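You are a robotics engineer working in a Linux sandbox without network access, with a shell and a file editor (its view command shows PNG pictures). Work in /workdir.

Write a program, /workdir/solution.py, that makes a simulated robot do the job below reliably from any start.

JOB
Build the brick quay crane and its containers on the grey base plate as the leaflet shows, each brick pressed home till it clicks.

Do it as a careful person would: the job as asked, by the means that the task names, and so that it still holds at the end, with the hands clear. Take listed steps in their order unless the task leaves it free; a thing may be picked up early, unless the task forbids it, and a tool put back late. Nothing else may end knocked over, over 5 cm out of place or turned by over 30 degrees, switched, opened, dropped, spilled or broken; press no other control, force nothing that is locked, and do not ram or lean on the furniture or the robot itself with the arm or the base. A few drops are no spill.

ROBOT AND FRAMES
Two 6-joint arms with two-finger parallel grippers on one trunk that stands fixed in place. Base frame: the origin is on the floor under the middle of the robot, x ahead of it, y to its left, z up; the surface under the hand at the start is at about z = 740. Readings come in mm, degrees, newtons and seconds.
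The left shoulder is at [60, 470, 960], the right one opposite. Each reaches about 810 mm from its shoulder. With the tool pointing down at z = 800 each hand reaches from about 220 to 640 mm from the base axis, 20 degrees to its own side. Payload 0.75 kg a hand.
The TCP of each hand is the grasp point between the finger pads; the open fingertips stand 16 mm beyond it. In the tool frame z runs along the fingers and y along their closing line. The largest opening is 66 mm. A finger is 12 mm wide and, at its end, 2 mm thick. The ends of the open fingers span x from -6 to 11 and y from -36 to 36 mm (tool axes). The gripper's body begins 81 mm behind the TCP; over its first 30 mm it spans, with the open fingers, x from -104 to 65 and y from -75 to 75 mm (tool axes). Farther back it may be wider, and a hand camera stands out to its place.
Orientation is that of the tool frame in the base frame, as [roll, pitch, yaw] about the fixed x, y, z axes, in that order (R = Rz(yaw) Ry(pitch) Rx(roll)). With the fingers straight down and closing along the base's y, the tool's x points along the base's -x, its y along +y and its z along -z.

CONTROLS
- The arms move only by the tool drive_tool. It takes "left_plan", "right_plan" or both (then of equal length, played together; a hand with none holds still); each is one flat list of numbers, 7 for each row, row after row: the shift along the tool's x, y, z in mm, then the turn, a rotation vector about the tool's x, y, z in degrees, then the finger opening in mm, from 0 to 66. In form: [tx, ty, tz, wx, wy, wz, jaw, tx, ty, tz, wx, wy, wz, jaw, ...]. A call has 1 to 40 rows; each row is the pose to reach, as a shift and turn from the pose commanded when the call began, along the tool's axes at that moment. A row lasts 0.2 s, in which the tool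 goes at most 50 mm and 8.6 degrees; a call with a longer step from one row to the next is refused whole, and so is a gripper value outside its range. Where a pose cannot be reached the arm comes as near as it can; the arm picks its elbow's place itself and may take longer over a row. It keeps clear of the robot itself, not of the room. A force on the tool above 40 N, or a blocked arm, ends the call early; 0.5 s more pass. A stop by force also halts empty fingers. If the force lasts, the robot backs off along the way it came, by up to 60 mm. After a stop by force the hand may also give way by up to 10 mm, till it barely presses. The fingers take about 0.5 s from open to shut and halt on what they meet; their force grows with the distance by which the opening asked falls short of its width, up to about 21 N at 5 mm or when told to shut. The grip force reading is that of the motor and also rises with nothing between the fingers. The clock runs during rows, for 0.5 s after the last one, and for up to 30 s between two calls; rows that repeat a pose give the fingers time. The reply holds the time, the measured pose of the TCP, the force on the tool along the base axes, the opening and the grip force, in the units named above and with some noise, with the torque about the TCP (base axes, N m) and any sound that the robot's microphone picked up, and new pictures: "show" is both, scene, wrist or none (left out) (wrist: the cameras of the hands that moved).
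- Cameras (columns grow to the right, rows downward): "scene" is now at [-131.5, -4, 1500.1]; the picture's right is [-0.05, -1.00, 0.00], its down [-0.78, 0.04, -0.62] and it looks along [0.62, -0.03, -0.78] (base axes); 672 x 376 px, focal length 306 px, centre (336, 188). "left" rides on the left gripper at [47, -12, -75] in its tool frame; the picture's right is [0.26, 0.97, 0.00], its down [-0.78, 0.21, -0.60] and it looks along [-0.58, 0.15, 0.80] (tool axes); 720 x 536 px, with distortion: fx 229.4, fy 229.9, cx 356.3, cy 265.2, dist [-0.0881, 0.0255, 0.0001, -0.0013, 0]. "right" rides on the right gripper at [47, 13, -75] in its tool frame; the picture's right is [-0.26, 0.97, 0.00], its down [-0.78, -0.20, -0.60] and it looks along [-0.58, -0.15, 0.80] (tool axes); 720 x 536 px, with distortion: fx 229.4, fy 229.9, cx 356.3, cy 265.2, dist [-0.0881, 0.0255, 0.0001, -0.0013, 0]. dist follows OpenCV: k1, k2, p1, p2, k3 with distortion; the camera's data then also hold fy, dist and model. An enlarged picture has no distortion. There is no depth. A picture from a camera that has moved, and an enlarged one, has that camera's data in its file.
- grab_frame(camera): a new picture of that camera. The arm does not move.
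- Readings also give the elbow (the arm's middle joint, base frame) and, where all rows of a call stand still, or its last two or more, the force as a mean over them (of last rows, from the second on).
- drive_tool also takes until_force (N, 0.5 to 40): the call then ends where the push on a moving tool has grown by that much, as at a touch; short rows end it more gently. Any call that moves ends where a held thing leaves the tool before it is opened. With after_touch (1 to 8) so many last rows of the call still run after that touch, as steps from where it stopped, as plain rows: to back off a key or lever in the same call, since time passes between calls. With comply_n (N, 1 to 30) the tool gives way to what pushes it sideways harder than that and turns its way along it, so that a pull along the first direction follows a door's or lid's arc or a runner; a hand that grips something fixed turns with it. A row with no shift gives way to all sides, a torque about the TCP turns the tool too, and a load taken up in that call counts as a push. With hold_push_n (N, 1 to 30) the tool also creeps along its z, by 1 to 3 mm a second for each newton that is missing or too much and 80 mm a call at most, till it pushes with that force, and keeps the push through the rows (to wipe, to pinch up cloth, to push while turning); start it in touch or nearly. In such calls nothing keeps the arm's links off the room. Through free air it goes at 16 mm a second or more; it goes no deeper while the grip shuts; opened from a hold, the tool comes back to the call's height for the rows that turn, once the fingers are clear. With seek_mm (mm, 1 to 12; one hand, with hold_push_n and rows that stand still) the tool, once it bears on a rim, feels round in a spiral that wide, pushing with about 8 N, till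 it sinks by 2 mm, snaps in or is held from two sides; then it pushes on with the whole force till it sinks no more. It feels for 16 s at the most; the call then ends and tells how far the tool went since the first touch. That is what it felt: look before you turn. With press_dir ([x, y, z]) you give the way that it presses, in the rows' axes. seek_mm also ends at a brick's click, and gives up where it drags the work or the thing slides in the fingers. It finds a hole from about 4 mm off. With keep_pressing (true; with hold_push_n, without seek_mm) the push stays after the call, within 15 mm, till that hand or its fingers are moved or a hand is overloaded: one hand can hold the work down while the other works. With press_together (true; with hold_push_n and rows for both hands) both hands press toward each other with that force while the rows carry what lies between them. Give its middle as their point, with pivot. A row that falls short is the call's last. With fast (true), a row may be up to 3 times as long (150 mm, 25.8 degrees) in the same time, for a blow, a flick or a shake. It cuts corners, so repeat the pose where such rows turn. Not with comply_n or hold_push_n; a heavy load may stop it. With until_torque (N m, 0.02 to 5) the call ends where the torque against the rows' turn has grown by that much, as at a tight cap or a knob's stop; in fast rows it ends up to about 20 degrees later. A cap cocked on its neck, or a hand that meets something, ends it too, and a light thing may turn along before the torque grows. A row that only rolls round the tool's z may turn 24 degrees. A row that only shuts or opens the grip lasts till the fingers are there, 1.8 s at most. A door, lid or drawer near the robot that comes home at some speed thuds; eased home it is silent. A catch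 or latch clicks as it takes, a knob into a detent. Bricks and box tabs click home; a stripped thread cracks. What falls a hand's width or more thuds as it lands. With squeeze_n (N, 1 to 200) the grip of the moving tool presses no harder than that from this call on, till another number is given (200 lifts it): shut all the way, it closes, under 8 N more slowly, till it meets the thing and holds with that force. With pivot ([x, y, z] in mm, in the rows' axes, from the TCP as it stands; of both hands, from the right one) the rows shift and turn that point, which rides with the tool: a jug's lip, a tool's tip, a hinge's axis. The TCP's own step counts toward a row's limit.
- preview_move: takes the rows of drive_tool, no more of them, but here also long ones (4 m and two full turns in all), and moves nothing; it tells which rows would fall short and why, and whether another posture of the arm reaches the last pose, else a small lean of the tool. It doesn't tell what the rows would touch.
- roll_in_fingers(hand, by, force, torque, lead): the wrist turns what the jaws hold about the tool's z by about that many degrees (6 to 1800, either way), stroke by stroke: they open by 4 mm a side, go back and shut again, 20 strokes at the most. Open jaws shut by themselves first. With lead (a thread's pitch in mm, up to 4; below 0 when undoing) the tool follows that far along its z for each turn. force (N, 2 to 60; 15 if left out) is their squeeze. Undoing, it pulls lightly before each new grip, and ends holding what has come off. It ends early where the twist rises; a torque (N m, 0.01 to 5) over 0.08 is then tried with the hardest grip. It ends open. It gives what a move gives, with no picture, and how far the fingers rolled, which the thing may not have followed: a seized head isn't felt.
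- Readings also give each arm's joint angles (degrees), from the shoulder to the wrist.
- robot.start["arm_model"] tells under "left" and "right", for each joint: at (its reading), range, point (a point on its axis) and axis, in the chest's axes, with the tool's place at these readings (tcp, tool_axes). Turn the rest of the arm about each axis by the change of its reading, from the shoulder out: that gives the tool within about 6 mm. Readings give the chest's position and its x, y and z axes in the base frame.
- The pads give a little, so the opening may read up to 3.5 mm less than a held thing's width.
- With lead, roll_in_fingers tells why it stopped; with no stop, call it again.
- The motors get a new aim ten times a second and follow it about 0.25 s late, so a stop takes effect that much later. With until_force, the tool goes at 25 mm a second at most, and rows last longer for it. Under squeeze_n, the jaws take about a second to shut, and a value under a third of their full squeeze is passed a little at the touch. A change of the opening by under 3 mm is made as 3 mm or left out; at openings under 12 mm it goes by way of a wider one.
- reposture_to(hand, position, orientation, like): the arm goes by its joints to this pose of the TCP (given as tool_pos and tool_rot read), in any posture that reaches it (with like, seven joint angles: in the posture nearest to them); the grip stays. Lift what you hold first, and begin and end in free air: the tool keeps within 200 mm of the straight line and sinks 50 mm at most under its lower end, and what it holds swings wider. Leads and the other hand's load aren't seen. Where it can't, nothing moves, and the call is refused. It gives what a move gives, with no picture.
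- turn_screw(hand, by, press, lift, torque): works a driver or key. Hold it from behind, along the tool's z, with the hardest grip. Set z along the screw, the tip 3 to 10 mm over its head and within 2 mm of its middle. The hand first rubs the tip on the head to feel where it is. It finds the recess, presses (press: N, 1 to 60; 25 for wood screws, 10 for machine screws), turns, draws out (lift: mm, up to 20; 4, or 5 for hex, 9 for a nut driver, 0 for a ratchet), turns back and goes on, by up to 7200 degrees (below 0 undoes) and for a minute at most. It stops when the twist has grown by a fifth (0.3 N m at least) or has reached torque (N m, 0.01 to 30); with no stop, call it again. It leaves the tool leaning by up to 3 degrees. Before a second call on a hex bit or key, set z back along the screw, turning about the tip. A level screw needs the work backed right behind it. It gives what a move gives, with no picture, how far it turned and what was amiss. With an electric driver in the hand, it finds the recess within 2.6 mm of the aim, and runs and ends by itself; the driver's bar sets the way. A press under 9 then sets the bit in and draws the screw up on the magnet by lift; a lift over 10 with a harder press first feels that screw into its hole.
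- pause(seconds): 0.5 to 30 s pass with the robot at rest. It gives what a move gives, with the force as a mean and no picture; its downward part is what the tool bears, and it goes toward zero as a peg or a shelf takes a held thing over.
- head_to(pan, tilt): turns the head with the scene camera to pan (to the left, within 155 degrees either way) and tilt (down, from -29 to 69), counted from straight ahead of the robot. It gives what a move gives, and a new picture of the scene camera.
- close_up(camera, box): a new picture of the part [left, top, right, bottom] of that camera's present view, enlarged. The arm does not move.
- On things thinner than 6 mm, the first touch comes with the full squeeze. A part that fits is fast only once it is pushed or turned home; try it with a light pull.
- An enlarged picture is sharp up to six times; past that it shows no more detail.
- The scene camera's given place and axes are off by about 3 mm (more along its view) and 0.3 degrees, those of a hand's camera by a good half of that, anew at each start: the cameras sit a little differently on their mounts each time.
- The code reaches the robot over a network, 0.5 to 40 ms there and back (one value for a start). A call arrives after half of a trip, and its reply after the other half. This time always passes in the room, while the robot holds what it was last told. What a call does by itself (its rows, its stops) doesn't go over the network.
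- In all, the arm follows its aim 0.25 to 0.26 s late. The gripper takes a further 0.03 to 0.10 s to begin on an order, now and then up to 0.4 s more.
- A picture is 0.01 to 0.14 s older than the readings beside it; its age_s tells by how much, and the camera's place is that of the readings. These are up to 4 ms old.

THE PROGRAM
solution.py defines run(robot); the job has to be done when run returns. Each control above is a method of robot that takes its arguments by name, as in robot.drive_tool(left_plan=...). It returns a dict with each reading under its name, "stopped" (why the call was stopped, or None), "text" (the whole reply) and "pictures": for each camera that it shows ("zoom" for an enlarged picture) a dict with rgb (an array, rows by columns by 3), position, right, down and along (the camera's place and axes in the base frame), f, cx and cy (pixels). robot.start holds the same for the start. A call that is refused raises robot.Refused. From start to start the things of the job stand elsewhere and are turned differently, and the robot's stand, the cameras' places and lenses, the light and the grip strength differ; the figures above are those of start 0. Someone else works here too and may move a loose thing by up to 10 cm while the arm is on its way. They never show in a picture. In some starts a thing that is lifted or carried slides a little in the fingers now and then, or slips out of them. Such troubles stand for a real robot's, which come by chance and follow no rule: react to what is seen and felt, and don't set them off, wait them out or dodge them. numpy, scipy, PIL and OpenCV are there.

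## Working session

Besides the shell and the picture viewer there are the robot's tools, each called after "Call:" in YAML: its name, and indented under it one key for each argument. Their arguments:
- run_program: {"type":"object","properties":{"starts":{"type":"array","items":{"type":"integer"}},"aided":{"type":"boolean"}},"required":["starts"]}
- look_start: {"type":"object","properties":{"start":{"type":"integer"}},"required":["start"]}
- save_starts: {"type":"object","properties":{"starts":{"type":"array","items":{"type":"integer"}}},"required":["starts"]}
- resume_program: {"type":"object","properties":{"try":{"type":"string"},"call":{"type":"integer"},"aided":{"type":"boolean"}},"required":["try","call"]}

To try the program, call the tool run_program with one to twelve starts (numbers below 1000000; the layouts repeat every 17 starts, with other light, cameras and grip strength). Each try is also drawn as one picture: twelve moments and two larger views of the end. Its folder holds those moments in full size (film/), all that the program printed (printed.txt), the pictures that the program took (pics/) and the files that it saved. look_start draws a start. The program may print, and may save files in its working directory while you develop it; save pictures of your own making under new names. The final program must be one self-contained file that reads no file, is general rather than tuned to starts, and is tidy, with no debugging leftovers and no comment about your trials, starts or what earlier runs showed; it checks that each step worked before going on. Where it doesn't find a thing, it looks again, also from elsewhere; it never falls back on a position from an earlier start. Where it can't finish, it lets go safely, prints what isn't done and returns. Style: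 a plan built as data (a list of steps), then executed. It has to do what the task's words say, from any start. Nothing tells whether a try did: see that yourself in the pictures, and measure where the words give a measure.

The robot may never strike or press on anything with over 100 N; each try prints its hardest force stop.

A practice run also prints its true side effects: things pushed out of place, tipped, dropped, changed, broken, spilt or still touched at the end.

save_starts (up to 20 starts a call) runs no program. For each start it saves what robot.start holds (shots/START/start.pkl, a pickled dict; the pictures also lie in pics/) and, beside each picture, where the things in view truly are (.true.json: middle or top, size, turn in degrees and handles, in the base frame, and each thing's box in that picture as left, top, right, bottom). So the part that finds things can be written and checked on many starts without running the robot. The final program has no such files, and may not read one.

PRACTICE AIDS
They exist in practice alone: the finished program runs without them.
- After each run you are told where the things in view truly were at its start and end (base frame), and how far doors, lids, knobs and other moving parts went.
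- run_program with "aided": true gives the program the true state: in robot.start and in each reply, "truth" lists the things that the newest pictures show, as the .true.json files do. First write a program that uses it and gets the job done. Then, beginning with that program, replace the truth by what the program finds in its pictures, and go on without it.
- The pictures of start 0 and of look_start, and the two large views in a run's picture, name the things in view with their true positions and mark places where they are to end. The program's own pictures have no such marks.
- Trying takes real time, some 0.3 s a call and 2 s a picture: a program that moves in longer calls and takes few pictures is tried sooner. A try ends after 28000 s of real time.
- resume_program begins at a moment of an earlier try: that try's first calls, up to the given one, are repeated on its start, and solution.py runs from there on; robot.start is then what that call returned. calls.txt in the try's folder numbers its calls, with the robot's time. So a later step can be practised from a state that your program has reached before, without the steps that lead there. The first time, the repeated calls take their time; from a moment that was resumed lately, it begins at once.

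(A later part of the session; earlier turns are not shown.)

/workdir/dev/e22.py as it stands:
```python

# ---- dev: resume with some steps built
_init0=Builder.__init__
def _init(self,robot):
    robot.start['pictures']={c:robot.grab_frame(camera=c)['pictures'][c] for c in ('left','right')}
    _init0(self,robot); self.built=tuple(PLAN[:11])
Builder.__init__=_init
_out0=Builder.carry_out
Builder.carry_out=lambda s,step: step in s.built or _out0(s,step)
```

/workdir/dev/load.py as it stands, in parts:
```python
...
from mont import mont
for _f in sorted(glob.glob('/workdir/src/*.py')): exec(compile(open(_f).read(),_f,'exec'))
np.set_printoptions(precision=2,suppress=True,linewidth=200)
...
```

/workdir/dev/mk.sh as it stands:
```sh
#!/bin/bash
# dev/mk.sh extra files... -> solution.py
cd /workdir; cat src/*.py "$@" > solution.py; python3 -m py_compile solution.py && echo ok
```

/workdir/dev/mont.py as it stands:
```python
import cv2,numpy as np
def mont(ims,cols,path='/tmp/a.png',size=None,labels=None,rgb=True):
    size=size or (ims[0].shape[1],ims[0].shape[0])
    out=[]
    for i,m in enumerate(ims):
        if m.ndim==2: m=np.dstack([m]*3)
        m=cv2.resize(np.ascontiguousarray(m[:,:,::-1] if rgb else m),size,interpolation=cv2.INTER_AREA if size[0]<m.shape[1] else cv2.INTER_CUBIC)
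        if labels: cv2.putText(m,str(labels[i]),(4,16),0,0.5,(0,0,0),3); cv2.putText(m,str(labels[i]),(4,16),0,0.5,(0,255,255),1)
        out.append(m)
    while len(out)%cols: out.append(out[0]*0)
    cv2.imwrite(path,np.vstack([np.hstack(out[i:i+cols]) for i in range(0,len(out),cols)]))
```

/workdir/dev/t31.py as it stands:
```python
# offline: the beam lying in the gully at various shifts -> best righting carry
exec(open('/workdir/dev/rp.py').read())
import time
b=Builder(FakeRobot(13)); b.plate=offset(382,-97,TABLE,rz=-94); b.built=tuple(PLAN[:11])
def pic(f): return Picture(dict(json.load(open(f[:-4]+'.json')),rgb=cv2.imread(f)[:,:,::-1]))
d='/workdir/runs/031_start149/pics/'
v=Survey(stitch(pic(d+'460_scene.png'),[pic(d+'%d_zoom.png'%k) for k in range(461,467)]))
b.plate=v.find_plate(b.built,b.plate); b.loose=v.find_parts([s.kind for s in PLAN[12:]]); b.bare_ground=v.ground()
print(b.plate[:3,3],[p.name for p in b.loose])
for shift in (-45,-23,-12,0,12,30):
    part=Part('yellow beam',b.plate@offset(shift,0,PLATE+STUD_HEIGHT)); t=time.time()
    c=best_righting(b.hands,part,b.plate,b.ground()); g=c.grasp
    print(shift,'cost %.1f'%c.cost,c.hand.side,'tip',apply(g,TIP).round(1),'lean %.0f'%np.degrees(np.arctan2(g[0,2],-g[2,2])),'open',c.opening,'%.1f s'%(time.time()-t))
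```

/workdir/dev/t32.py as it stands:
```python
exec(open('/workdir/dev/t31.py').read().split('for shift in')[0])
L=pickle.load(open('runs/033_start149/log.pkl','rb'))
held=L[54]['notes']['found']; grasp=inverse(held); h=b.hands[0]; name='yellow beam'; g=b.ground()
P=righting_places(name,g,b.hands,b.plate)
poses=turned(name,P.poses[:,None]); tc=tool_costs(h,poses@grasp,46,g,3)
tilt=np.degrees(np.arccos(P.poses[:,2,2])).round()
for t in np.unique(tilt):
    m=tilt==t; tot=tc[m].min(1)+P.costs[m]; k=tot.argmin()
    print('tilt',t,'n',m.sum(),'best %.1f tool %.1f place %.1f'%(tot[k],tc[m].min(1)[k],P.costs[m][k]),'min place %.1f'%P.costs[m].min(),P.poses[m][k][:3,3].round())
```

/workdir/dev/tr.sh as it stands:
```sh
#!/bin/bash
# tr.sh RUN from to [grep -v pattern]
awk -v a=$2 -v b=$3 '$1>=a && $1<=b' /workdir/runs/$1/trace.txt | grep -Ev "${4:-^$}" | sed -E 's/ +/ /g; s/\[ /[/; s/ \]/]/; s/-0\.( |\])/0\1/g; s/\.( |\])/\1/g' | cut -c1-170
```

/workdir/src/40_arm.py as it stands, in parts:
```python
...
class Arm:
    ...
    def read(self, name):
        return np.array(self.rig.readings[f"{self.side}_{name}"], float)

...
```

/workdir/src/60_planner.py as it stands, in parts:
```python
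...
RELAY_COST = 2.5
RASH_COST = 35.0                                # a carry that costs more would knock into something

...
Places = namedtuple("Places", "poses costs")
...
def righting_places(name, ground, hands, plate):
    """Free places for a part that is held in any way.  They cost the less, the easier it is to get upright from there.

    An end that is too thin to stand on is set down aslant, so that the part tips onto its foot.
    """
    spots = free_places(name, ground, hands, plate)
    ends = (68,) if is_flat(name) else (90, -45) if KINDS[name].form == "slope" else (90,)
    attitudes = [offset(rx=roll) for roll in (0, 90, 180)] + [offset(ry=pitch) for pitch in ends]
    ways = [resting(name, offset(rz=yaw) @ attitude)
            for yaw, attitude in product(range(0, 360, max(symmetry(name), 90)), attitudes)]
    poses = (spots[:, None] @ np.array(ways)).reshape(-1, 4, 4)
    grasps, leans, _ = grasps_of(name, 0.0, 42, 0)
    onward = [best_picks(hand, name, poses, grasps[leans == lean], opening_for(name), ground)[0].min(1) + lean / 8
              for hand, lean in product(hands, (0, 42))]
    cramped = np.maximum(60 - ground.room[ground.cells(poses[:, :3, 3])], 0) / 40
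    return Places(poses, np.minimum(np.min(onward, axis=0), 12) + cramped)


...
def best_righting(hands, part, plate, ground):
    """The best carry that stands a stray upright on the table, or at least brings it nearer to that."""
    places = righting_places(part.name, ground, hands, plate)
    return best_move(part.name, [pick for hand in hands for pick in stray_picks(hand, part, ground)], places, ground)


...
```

```bash
cd /workdir && python - <<'E'
def sub(f,a,b):
    s=open(f).read(); assert s.count(a)==1,(f,a,s.count(a)); open(f,'w').write(s.replace(a,b))
sub('src/60_planner.py','''    return Places(poses, np.minimum(np.min(onward, axis=0), 12) + cramped)
''','''    upright = poses[:, 2, 2] > 0.99
    return Places(poses, np.clip(np.min(onward, axis=0), np.where(upright, 0, 6), 12) + cramped)
''')
E
python dev/lint.py; python dev/t32.py; python dev/t31.py; sed -n 1,30p dev/t29.py; timeout 500 python dev/t29.py 2>&1 | tail -30
```

```text
blank runs [] lines 2059
[385.86 -93.06 740.  ] ['blue 2x2', 'red 2x2', 'clear 2x2', 'white roof', 'blue slope', 'black drum', 'orange lamp']
tilt 0.0 n 630 best 1.8 tool 1.8 place 0.0 min place 0.0 [320. 220. 740.]
tilt 68.0 n 630 best 6.0 tool 0.0 place 6.0 min place 6.0 [319. 217. 814.]
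tilt 90.0 n 630 best 139.8 tool 127.8 place 12.0 min place 12.0 [343. 218. 756.]
tilt 180.0 n 630 best inf tool inf place 12.4 min place 12.0 [ 300. -280.  750.]
[385.86 -93.06 740.  ] ['blue 2x2', 'red 2x2', 'clear 2x2', 'white roof', 'blue slope', 'black drum', 'orange lamp']
-45 cost 8.1 left tip [-48.6   0.    4. ] lean 35 open 46 1.5 s
-23 cost 9.4 left tip [-71.    0.    1.5] lean 30 open 46 1.8 s
-12 cost 32.0 left tip [-72.8   0.    3.8] lean 50 open 46 1.7 s
0 cost 30.0 right tip [72.6  0.   4. ] lean -40 open 46 1.5 s
12 cost 26.8 right tip [71.9  0.   4.2] lean 5 open 46 1.8 s
30 cost 10.7 right tip [72.7  0.   3.9] lean -45 open 46 1.9 s
# righting planner, offline: all kinds x attitudes
import os; os.environ['OMP_NUM_THREADS']=os.environ['OPENBLAS_NUM_THREADS']='1'
exec(open('/workdir/dev/rp.py').read()); import resource
def one(seed):
    rng=np.random.default_rng(seed); n=seed%17
    h,t,parts=pickle.load(open('/workdir/dev/ground%d.pkl'%n,'rb')); parts=[Part(a,standing(b)) for a,b in parts]; P=parts.pop().pose
    if P[1,0]>0: P=P@offset(rz=180)
    B=Builder(FakeRobot(n)); B.bare_ground=Ground(h,t); B.plate=P; B.loose=parts; k=(seed*7)%19
    for st in PLAN[:k+1]: B.forget([q for q in B.loose if q.name==st.kind][0])
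    B.built=tuple(PLAN[:k]); name=PLAN[k].kind; g=B.ground(); L=lying_poses(name); tl=np.round([tilt_of(a) for a in L])
    want=rng.choice(np.unique(tl)[1:]); on=rng.random()<.25
    for i in range(100000):
        if i==3000: on=False
        at=pose(np.r_[P[:2,3]+rng.normal(0,40 if on else 90,2),TABLE+.01+10.4*on])@L[rng.choice(np.flatnonzero(tl==want))]; pts=apply(at,shape_of(name).edges[:,:3])
        if g.table[g.cells(pts)].all() and (np.abs(g.heights[g.cells(pts)]-10.4*on)<.1).all(): break
    out='%3d L%-2d %-13s %s %3d'%(seed,n,name,'on ' if on else '   ',want); part=Part(name,at)
    for _ in range(4):
        t0=time.time(); c=best_righting(B.hands,part,P,g)
        if c.cost==np.inf: out+=' INF'; break
        cost,pl=best_place(c.hand,name,c.grasp,c.opening,c.places,g); a,b=c.source@c.grasp,pl@c.grasp
        out+=' | %s c%.1f(%.1f) tilt %d r%d o%d > %d r%d => %d %.0fs'%(c.hand.side[0],c.cost,cost,tilt_of(a@DOWN),abs(np.degrees(a[2,1])),c.opening,tilt_of(b@DOWN),abs(np.degrees(b[2,1])),tilt_of(pl)+.5,time.time()-t0); part=Part(name,pl)
        if part.stands or tilt_of(pl)<80: break
    return out+' %dMB'%(resource.getrusage(0).ru_maxrss/1000)
if __name__=='__main__':
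    from multiprocessing import Pool
    with Pool(2) as P:
        for r in P.imap(one,[int(a) for a in sys.argv[1:]] or range(38)): print(r,flush=True)
  2 L2  clear 2x2         180 | r c8.6(6.0) tilt 34 r0 o46 > 55 r0 => 90 26s | l c3.0(0.0) tilt 49 r0 o46 > 39 r0 => 0 15s 129MB
  3 L3  black bollard on  180 | l c10.5(6.1) tilt 49 r0 o29 > 40 r0 => 90 32s | r c4.1(0.0) tilt 49 r0 o29 > 40 r0 => 0 17s 130MB
  4 L4  yellow 2x2        180 | l c8.8(6.0) tilt 45 r0 o46 > 45 r0 => 90 37s | r c2.7(0.0) tilt 39 r0 o46 > 50 r0 => 0 16s 130MB
  5 L5  blue slope        180 | r c16.0(12.0) tilt 40 r0 o46 > 40 r0 => 180 5s | r c14.5(12.0) tilt 0 r0 o46 > 0 r0 => 180 8s | r c14.5(12.0) tilt 0 r0 o46 > 0 r0 => 180 9s | r c14.5(12.0) tilt 0 r0 o46 > 0 r0 => 180 8s 130MB
  6 L6  black 2x2          90 | r c4.6(0.0) tilt 49 r0 o46 > 40 r0 => 0 7s 130MB
  7 L7  yellow beam       180 | l c8.5(6.0) tilt 19 r0 o46 > 92 r0 => 68 20s 130MB
  8 L8  orange lamp       180 | l c8.7(6.0) tilt 40 r0 o29 > 50 r0 => 90 50s | r c3.0(0.0) tilt 49 r0 o29 > 40 r0 => 0 10s 137MB
  9 L9  white 2x3          90 | r c6.5(3.1) tilt 34 r0 o62 > 55 r0 => 0 15s 130MB
 10 L10 red 2x2           180 | l c17.5(6.0) tilt 49 r0 o46 > 40 r0 => 90 4s | l c5.8(2.8) tilt 44 r0 o46 > 45 r0 => 0 23s 135MB
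 11 L11 blue 2x4           90 | r c8.5(6.0) tilt 0 r0 o46 > 0 r0 => 90 8s | r c2.7(0.0) tilt 39 r0 o46 > 50 r0 => 0 6s 135MB
 12 L12 yellow 2x2        180 | r c8.6(6.0) tilt 34 r0 o46 > 55 r0 => 90 25s | r c4.3(0.7) tilt 44 r0 o46 > 45 r0 => 0 25s 137MB
 13 L13 white roof        180 | r c9.0(6.0) tilt 34 r0 o46 > 55 r0 => 90 15s | r c4.3(0.5) tilt 49 r0 o46 > 39 r0 => 0 30s 140MB
 14 L14 black 2x2          90 | r c2.8(0.0) tilt 39 r0 o46 > 50 r0 => 0 16s 137MB
 15 L15 yellow 2x2        180 | r c8.6(6.0) tilt 34 r0 o46 > 55 r0 => 90 35s | r c3.0(0.0) tilt 49 r0 o46 > 39 r0 => 0 17s 140MB
 16 L16 black drum        180 | l c9.6(6.0) tilt 45 r0 o45 > 52 r28 => 90 16s | r c3.0(0.0) tilt 49 r0 o46 > 40 r0 => 0 10s 137MB
 17 L0  green 2x4     on  180 | r c13.1(6.0) tilt 45 r0 o46 > 45 r0 => 90 13s | r c3.0(0.0) tilt 49 r0 o46 > 40 r0 => 0 7s 137MB
 18 L1  blue 2x2          180 | r c9.2(6.0) tilt 45 r0 o46 > 45 r0 => 90 10s | r c2.7(0.0) tilt 39 r0 o46 > 50 r0 => 0 15s 140MB
 19 L2  red 2x4           180 | r c8.6(6.0) tilt 30 r0 o46 > 60 r0 => 90 11s | r c2.8(0.1) tilt 39 r0 o46 > 50 r0 => 0 4s 137MB
 20 L3  yellow 2x2        180 | r c8.9(6.0) tilt 34 r0 o46 > 55 r0 => 90 19s | r c3.0(0.0) tilt 49 r0 o46 > 39 r0 => 0 14s 137MB
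 21 L4  clear 2x2          90 | r c2.7(0.0) tilt 39 r0 o46 > 50 r0 => 0 8s 140MB
 22 L5  black bollard on  180 | l c9.7(6.9) tilt 45 r0 o29 > 45 r0 => 90 50s | r c2.7(0.0) tilt 39 r0 o29 > 50 r0 => 0 10s 140MB
 23 L6  yellow 2x2         90 | r c8.5(6.0) tilt 0 r0 o46 > 0 r0 => 90 23s | r c2.7(0.0) tilt 39 r0 o46 > 50 r0 => 0 11s 137MB
 24 L7  blue slope        142 | r c14.5(12.0) tilt 3 r0 o46 > 34 r0 => 180 5s | l c14.5(12.0) tilt 0 r0 o46 > 0 r0 => 180 13s | l c14.5(12.0) tilt 0 r0 o46 > 0 r0 => 180 13s | l c14.5(12.0) tilt 0 r0 o46 > 0 r0 => 180 16s 137MB
 25 L8  black 2x2     on  180 | r c10.6(6.0) tilt 45 r0 o46 > 45 r0 => 90 25s | r c3.0(0.0) tilt 49 r0 o46 > 40 r0 => 0 12s 140MB
 26 L9  yellow beam       180 | r c9.0(6.0) tilt 20 r0 o46 > 92 r0 => 68 9s 137MB
 27 L10 orange lamp        90 | r c2.7(0.0) tilt 39 r0 o29 > 50 r0 => 0 3s 140MB
 28 L11 white 2x3         180 | r c8.6(6.1) tilt 29 r0 o46 > 59 r0 => 90 12s | r c3.0(0.0) tilt 49 r0 o46 > 40 r0 => 0 5s 140MB
 29 L12 red 2x2           180 | r c8.6(6.0) tilt 34 r0 o46 > 55 r0 => 90 21s | r c2.7(0.0) tilt 39 r0 o46 > 50 r0 => 0 8s 137MB
 30 L13 blue 2x4           90 | r c8.5(6.0) tilt 0 r0 o46 > 0 r0 => 90 18s | r c2.7(0.0) tilt 39 r0 o46 > 50 r0 => 0 6s 140MB
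 31 L14 yellow 2x2    on  180 | r c8.6(6.0) tilt 34 r0 o46 > 55 r0 => 90 22s | l c2.8(0.0) tilt 39 r0 o46 > 50 r0 => 0 12s 137MB
```

```bash
cd /workdir && head -8 dev/load.py; sed -i "s#'/workdir/src/\*.py'#os.environ.get('SRC','/workdir/src')+'/*.py'#" dev/load.py; head -8 dev/load.py; SRC=/workdir/src_v28 timeout 400 python dev/t29.py 5 24 11 13 23 30 43 62; SRC=/workdir/src_v26 timeout 150 python dev/t29.py 5 24 43 62
```

```text
import glob,sys,pickle,time,json,os
sys.path.insert(0,'/workdir/dev')
from mont import mont
for _f in sorted(glob.glob('/workdir/src/*.py')): exec(compile(open(_f).read(),_f,'exec'))
np.set_printoptions(precision=2,suppress=True,linewidth=200)
MR=pose([46.62,11.65,-76.15],turn(-25.64,-33.38,100.82))
def draw(pic,items,scale=2,screens=(),crop=None,gain=1,dot=0):
    im=cv2.resize(np.clip(pic.rgb*float(gain),0,255).astype(np.uint8),None,fx=scale,fy=scale,interpolation=cv2.INTER_CUBIC); allp=[]
import glob,sys,pickle,time,json,os
sys.path.insert(0,'/workdir/dev')
from mont import mont
for _f in sorted(glob.glob(os.environ.get('SRC','/workdir/src')+'/*.py')): exec(compile(open(_f).read(),_f,'exec'))
np.set_printoptions(precision=2,suppress=True,linewidth=200)
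MR=pose([46.62,11.65,-76.15],turn(-25.64,-33.38,100.82))
def draw(pic,items,scale=2,screens=(),crop=None,gain=1,dot=0):
    im=cv2.resize(np.clip(pic.rgb*float(gain),0,255).astype(np.uint8),None,fx=scale,fy=scale,interpolation=cv2.INTER_CUBIC); allp=[]
  5 L5  blue slope        180 | r c16.0(12.0) tilt 40 r0 o46 > 40 r0 => 180 3s | r c14.5(12.0) tilt 0 r0 o46 > 0 r0 => 180 6s | r c14.5(12.0) tilt 0 r0 o46 > 0 r0 => 180 7s | r c14.5(12.0) tilt 0 r0 o46 > 0 r0 => 180 6s 107MB
 24 L7  blue slope        142 | r c14.5(12.0) tilt 3 r0 o46 > 34 r0 => 180 7s | l c14.5(12.0) tilt 0 r0 o46 > 0 r0 => 180 18s | l c14.5(12.0) tilt 0 r0 o46 > 0 r0 => 180 17s | l c14.5(12.0) tilt 0 r0 o46 > 0 r0 => 180 18s 107MB
 11 L11 blue 2x4           90 | r c7.8(5.2) tilt 0 r0 o46 > 0 r0 => 90 6s | r c2.7(0.0) tilt 39 r0 o46 > 50 r0 => 0 4s 107MB
 13 L13 white roof        180 | r c8.3(5.2) tilt 34 r0 o46 > 55 r0 => 90 11s | r c4.3(0.5) tilt 49 r0 o46 > 39 r0 => 0 28s 136MB
 23 L6  yellow 2x2         90 | r c7.8(5.2) tilt 0 r0 o46 > 0 r0 => 90 24s | r c2.7(0.0) tilt 39 r0 o46 > 50 r0 => 0 12s 131MB
 30 L13 blue 2x4           90 | r c7.8(5.2) tilt 0 r0 o46 > 0 r0 => 90 16s | r c2.7(0.0) tilt 39 r0 o46 > 50 r0 => 0 6s 136MB
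 43 L9  blue slope        142 | r c8.8(2.7) tilt 36 r0 o46 > 59 r0 => 45 9s 136MB
 62 L11 blue slope        142 | r c11.8(0.0) tilt 42 r0 o46 > 54 r0 => 45 1s 131MB
  5 L5  blue slope        180 | r c15.2(12.0) tilt 30 r0 o46 > 30 r0 => 180 2s | l c7.9(5.2) tilt 34 r0 o46 > 55 r0 => 90 5s | l c2.7(0.0) tilt 39 r0 o46 > 50 r0 => 0 3s 137MB
 24 L7  blue slope        142 | r c14.5(12.0) tilt 2 r0 o46 > 40 r0 => 180 4s | l c14.5(12.0) tilt 0 r0 o46 > 0 r0 => 180 9s | l c14.5(12.0) tilt 0 r0 o46 > 0 r0 => 180 9s | l c14.5(12.0) tilt 0 r0 o46 > 0 r0 => 180 9s 142MB
 43 L9  blue slope        142 | r c14.6(12.0) tilt 2 r0 o46 > 40 r0 => 180 4s | l c7.9(5.2) tilt 34 r0 o46 > 55 r0 => 90 7s | r c2.8(0.0) tilt 44 r0 o46 > 45 r0 => 0 3s 139MB
 62 L11 blue slope        142 | r c25.8(12.0) tilt 17 r0 o46 > 54 r0 => 180 3s | l c7.9(5.2) tilt 34 r0 o46 > 55 r0 => 90 8s | r c2.9(0.0) tilt 44 r0 o46 > 45 r0 => 0 3s 140MB
```

```bash
cd /workdir && python - <<'E'
def sub(f,a,b):
    s=open(f).read(); assert s.count(a)==1,(f,a,s.count(a)); open(f,'w').write(s.replace(a,b))
P='src/60_planner.py'
sub(P,'''    """The best carry that stands a stray upright on the table, or at least brings it nearer to that."""
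    places = righting_places(part.name, ground, hands, plate)
''','''    """The best carry that stands a stray upright on the table, brings it nearer to that or at least turns it round."""
    poses, costs = righting_places(part.name, ground, hands, plate)
    sameness = ((poses * part.pose)[:, :3, :3].sum((1, 2)) + 1) / 2
    places = Places(poses, costs + sameness * (costs >= DEAD_END_COST))
''')
sub(P,"np.where(upright, 0, 6), 12) + cramped)","np.where(upright, 0, 6), DEAD_END_COST) + cramped)")
sub(P,'''RASH_COST = 35.0 ''','''DEAD_END_COST = 12.0                            # of a place from which no single carry gets a part upright
RASH_COST = 35.0 ''')
E
python dev/lint.py; timeout 550 python dev/t29.py 5 24 43 62 81 100 119 138 157 176 7 13
```

```text
blank runs [] lines 2062
  5 L5  blue slope        180 | r c16.0(12.0) tilt 40 r0 o46 > 40 r0 => 180 5s | r c14.5(12.0) tilt 0 r0 o46 > 0 r0 => 180 9s | r c8.6(6.0) tilt 34 r0 o46 > 55 r0 => 90 9s | r c2.7(0.0) tilt 39 r0 o46 > 50 r0 => 0 5s 107MB
 24 L7  blue slope        142 | r c14.5(12.0) tilt 3 r0 o46 > 34 r0 => 180 7s | r c14.5(12.0) tilt 0 r0 o46 > 0 r0 => 180 8s | l c14.5(12.0) tilt 0 r0 o46 > 0 r0 => 180 12s | l c9.1(6.0) tilt 45 r0 o46 > 45 r0 => 90 12s 107MB
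 43 L9  blue slope        142 | r c14.8(8.7) tilt 36 r0 o46 > 59 r0 => 45 9s 107MB
 62 L11 blue slope        142 | r c17.8(6.0) tilt 42 r0 o46 > 54 r0 => 45 4s 107MB
 81 L13 blue slope    on   90 | r c15.9(0.0) tilt 44 r0 o46 > 45 r0 => 0 1s 107MB
100 L15 blue slope        180 | r c40.7(12.0) tilt 9 r0 o46 > 9 r0 => 180 2s | l c14.5(12.0) tilt 0 r0 o46 > 0 r0 => 180 12s | l c14.5(12.0) tilt 0 r0 o46 > 0 r0 => 180 11s | l c14.5(12.0) tilt 0 r0 o46 > 0 r0 => 180 11s 107MB
119 L0  blue slope        142 | r c14.5(12.0) tilt 7 r0 o46 > 45 r0 => 180 5s | r c8.8(6.0) tilt 45 r0 o46 > 45 r0 => 90 10s | l c2.7(0.0) tilt 39 r0 o46 > 50 r0 => 0 6s 107MB
138 L2  blue slope        142 | r c14.5(12.0) tilt 2 r0 o46 > 39 r0 => 180 4s | l c8.6(6.0) tilt 34 r0 o46 > 55 r0 => 90 10s | r c2.7(0.0) tilt 39 r0 o46 > 50 r0 => 0 6s 107MB
157 L4  blue slope         90 | l c11.6(6.8) tilt 54 r0 o37 > 54 r40 => 45 7s 107MB
176 L6  blue slope    on   90 | r c10.3(6.0) tilt 14 r0 o46 > 14 r0 => 90 2s | r c2.7(0.0) tilt 39 r0 o46 > 50 r0 => 0 3s 107MB
  7 L7  yellow beam       180 | l c8.5(6.0) tilt 19 r0 o46 > 92 r0 => 68 17s 107MB
 13 L13 white roof        180 | r c9.0(6.0) tilt 34 r0 o46 > 55 r0 => 90 11s | r c4.3(0.5) tilt 49 r0 o46 > 39 r0 => 0 20s 136MB
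```

```bash
cd /workdir && dev/mk.sh dev/trace.py dev/e22.py && cp -r src src_v29
```

```text
ok
```

Call:
resume_program:
  try: "031_start149"
  call: 356
  aided: false

```text
start 149: the program ran to its end; ended at 1365 s after 341 calls; force stops 0; side effects: none; picture: runs/034_start149/film.png
truly, at the start (base frame, mm): grey base plate middle [387.0, -90.0, 745.0], turned 86.0 degrees; red two-by-four brick middle [555.0, -24.0, 752.0], turned 75.0 degrees; blue two-by-four brick middle [414.0, -255.0, 752.0], turned -127.0 degrees; black round brick middle [486.0, -187.0, 752.0], turned 163.0 degrees; black two-by-two brick middle [388.0, 69.0, 752.0], turned -109.0 degrees; black two-by-two brick middle [316.0, -239.0, 752.0], turned -73.0 degrees; green two-by-four brick middle [333.0, 305.0, 752.0], turned -30.0 degrees; white two-by-three brick middle [491.0, 48.0, 752.0], turned 13.0 degrees; yellow two-by-two brick middle [591.0, 114.0, 752.0], turned -116.0 degrees; yellow two-by-two brick middle [515.0, -234.0, 752.0], turned -106.0 degrees; yellow two-by-two brick middle [285.0, -176.0, 752.0], turned 75.0 degrees; yellow two-by-two brick middle [391.0, -376.0, 752.0], turned -166.0 degrees; yellow two-by-ten building plate middle [485.0, 260.0, 745.0], turned 180.0 degrees; blue two-by-two brick middle [485.0, -423.0, 752.0], turned -133.0 degrees; red two-by-two brick middle [454.0, 142.0, 752.0], turned -87.0 degrees; clear blue two-by-two brick middle [512.0, -355.0, 752.0], turned 160.0 degrees
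truly, at the end (base frame, mm): grey base plate middle [381.0, -100.0, 745.0], turned 86.0 degrees; red two-by-four brick middle [352.0, -50.0, 758.0], turned -94.0 degrees; blue two-by-four brick middle [345.0, -146.0, 758.0], turned 86.0 degrees; black round brick middle [399.0, -189.0, 758.0], turned 96.0 degrees; black two-by-two brick middle [410.0, -134.0, 758.0], turned -94.0 degrees; black two-by-two brick middle [417.0, -38.0, 758.0], turned 176.0 degrees; green two-by-four brick middle [351.0, -66.0, 777.0], turned 86.0 degrees; white two-by-three brick middle [346.0, -138.0, 777.0], turned 86.0 degrees; yellow two-by-two brick middle [410.0, -134.0, 797.0], turned -4.0 degrees; yellow two-by-two brick middle [410.0, -134.0, 777.0], turned 176.0 degrees; yellow two-by-two brick middle [417.0, -38.0, 777.0], turned -4.0 degrees; yellow two-by-two brick middle [417.0, -38.0, 797.0], turned -4.0 degrees; yellow two-by-ten building plate middle [412.0, -102.0, 809.0], turned -94.0 degrees; blue two-by-two brick middle [416.0, -38.0, 822.0], turned -94.0 degrees; red two-by-two brick middle [413.0, -86.0, 822.0], turned 86.0 degrees; clear blue two-by-two brick middle [410.0, -134.0, 822.0], turned -4.0 degrees
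built 19 heard {'click': 8, 'pop': 0, 'thud': 0} calls 339 {'taps': 41, 'pics': 147, 'surveys': 2, 'pushes': 1, 'picks': 12} real 1174 rss 430
```

```bash
cd /workdir && dev/tr.sh 034_start149 44 80 "locate" | head -32; python dev/heights.py '034*'; cat src/*.py > solution.py; python dev/lint.py; grep -nE "open\(|pickle|np\.load|imread|imwrite|truth|trace" solution.py; md5sum solution.py
```

```text
 47 calibrate left
 47 calibrated [0.2 0 0 -0.1 -1 5.4 -2.3 1.7 0.1] mount [-0.4 1 1.8]
 47 pick left yellow beam [384.8 -66.4 85.5] lean 10 roll 0 twist -0 open 46 cost 9.3
 50 stray 0.82 532 [-3.7 -3.3 -0.9 -1.3 0.2 0.5]
 51 descend miss [-1.3 1 -0.8] Fz 3.40
 52 stray 0.76 393 [-0.3 0.2 0.1 -0.4 0.4 0.1]
 53 grip 31.00
 55 load 0.77 384 [-0.1 -1 0 0.1 -0.1 0.7] gap 31.00 over 0.7
 55 put_down left
 57 load 0.85 385 [0 0 -0.1 0.1 -0.1 0] gap 31.00 over 0.8
 58 descend miss [2.7 -1.1 1] Fz 8.60
 60 put [323.4 218.8 75.5]
 60 search ['yellow beam'] missing []
 60 inspect yellow beam [323.4 218.8]
 62 leads 5
 63 make_out 0.92 796 [324.2 219.2 740.1] tilt 0.27 levels 1
 63 inspected True [324.2 219.2 740] tilt 0.00
 63 pick left yellow beam [324.2 219.2 75.4] lean 0 roll 0 twist -0 open 48 cost 2.5
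 66 descend miss [1.2 -1.3 0.6] Fz 7.80
 68 grip 30.90
 70 load 0.86 687 [0.2 0 0.1 -0.1 0 -0.3] gap 30.90 over -0.0
 70 put_down left
 73 load 0.82 685 [0 0 0 0 0 0] gap 30.90 over -0.0
 74 descend miss [0 -0.5 0.5] Fz 5.30
 76 put [300 -0.5 -89.8]
 76 pick right yellow beam [300 -0.5 -89.8] lean 0 roll 0 twist -0 open 48 cost 0.0
                    bollard          2x4          2x3         roof        slope         drum         lamp
start149 0.72   +0.2 (0.72)  +0.3 (0.81)  +0.3 (0.74)  -0.2 (0.76)  -0.4 (0.82)  -0.4 (0.70)  -0.9 (0.76)
blank runs [] lines 2062
d2e161b6da2b02018043ea1727ee6818  solution.py
```

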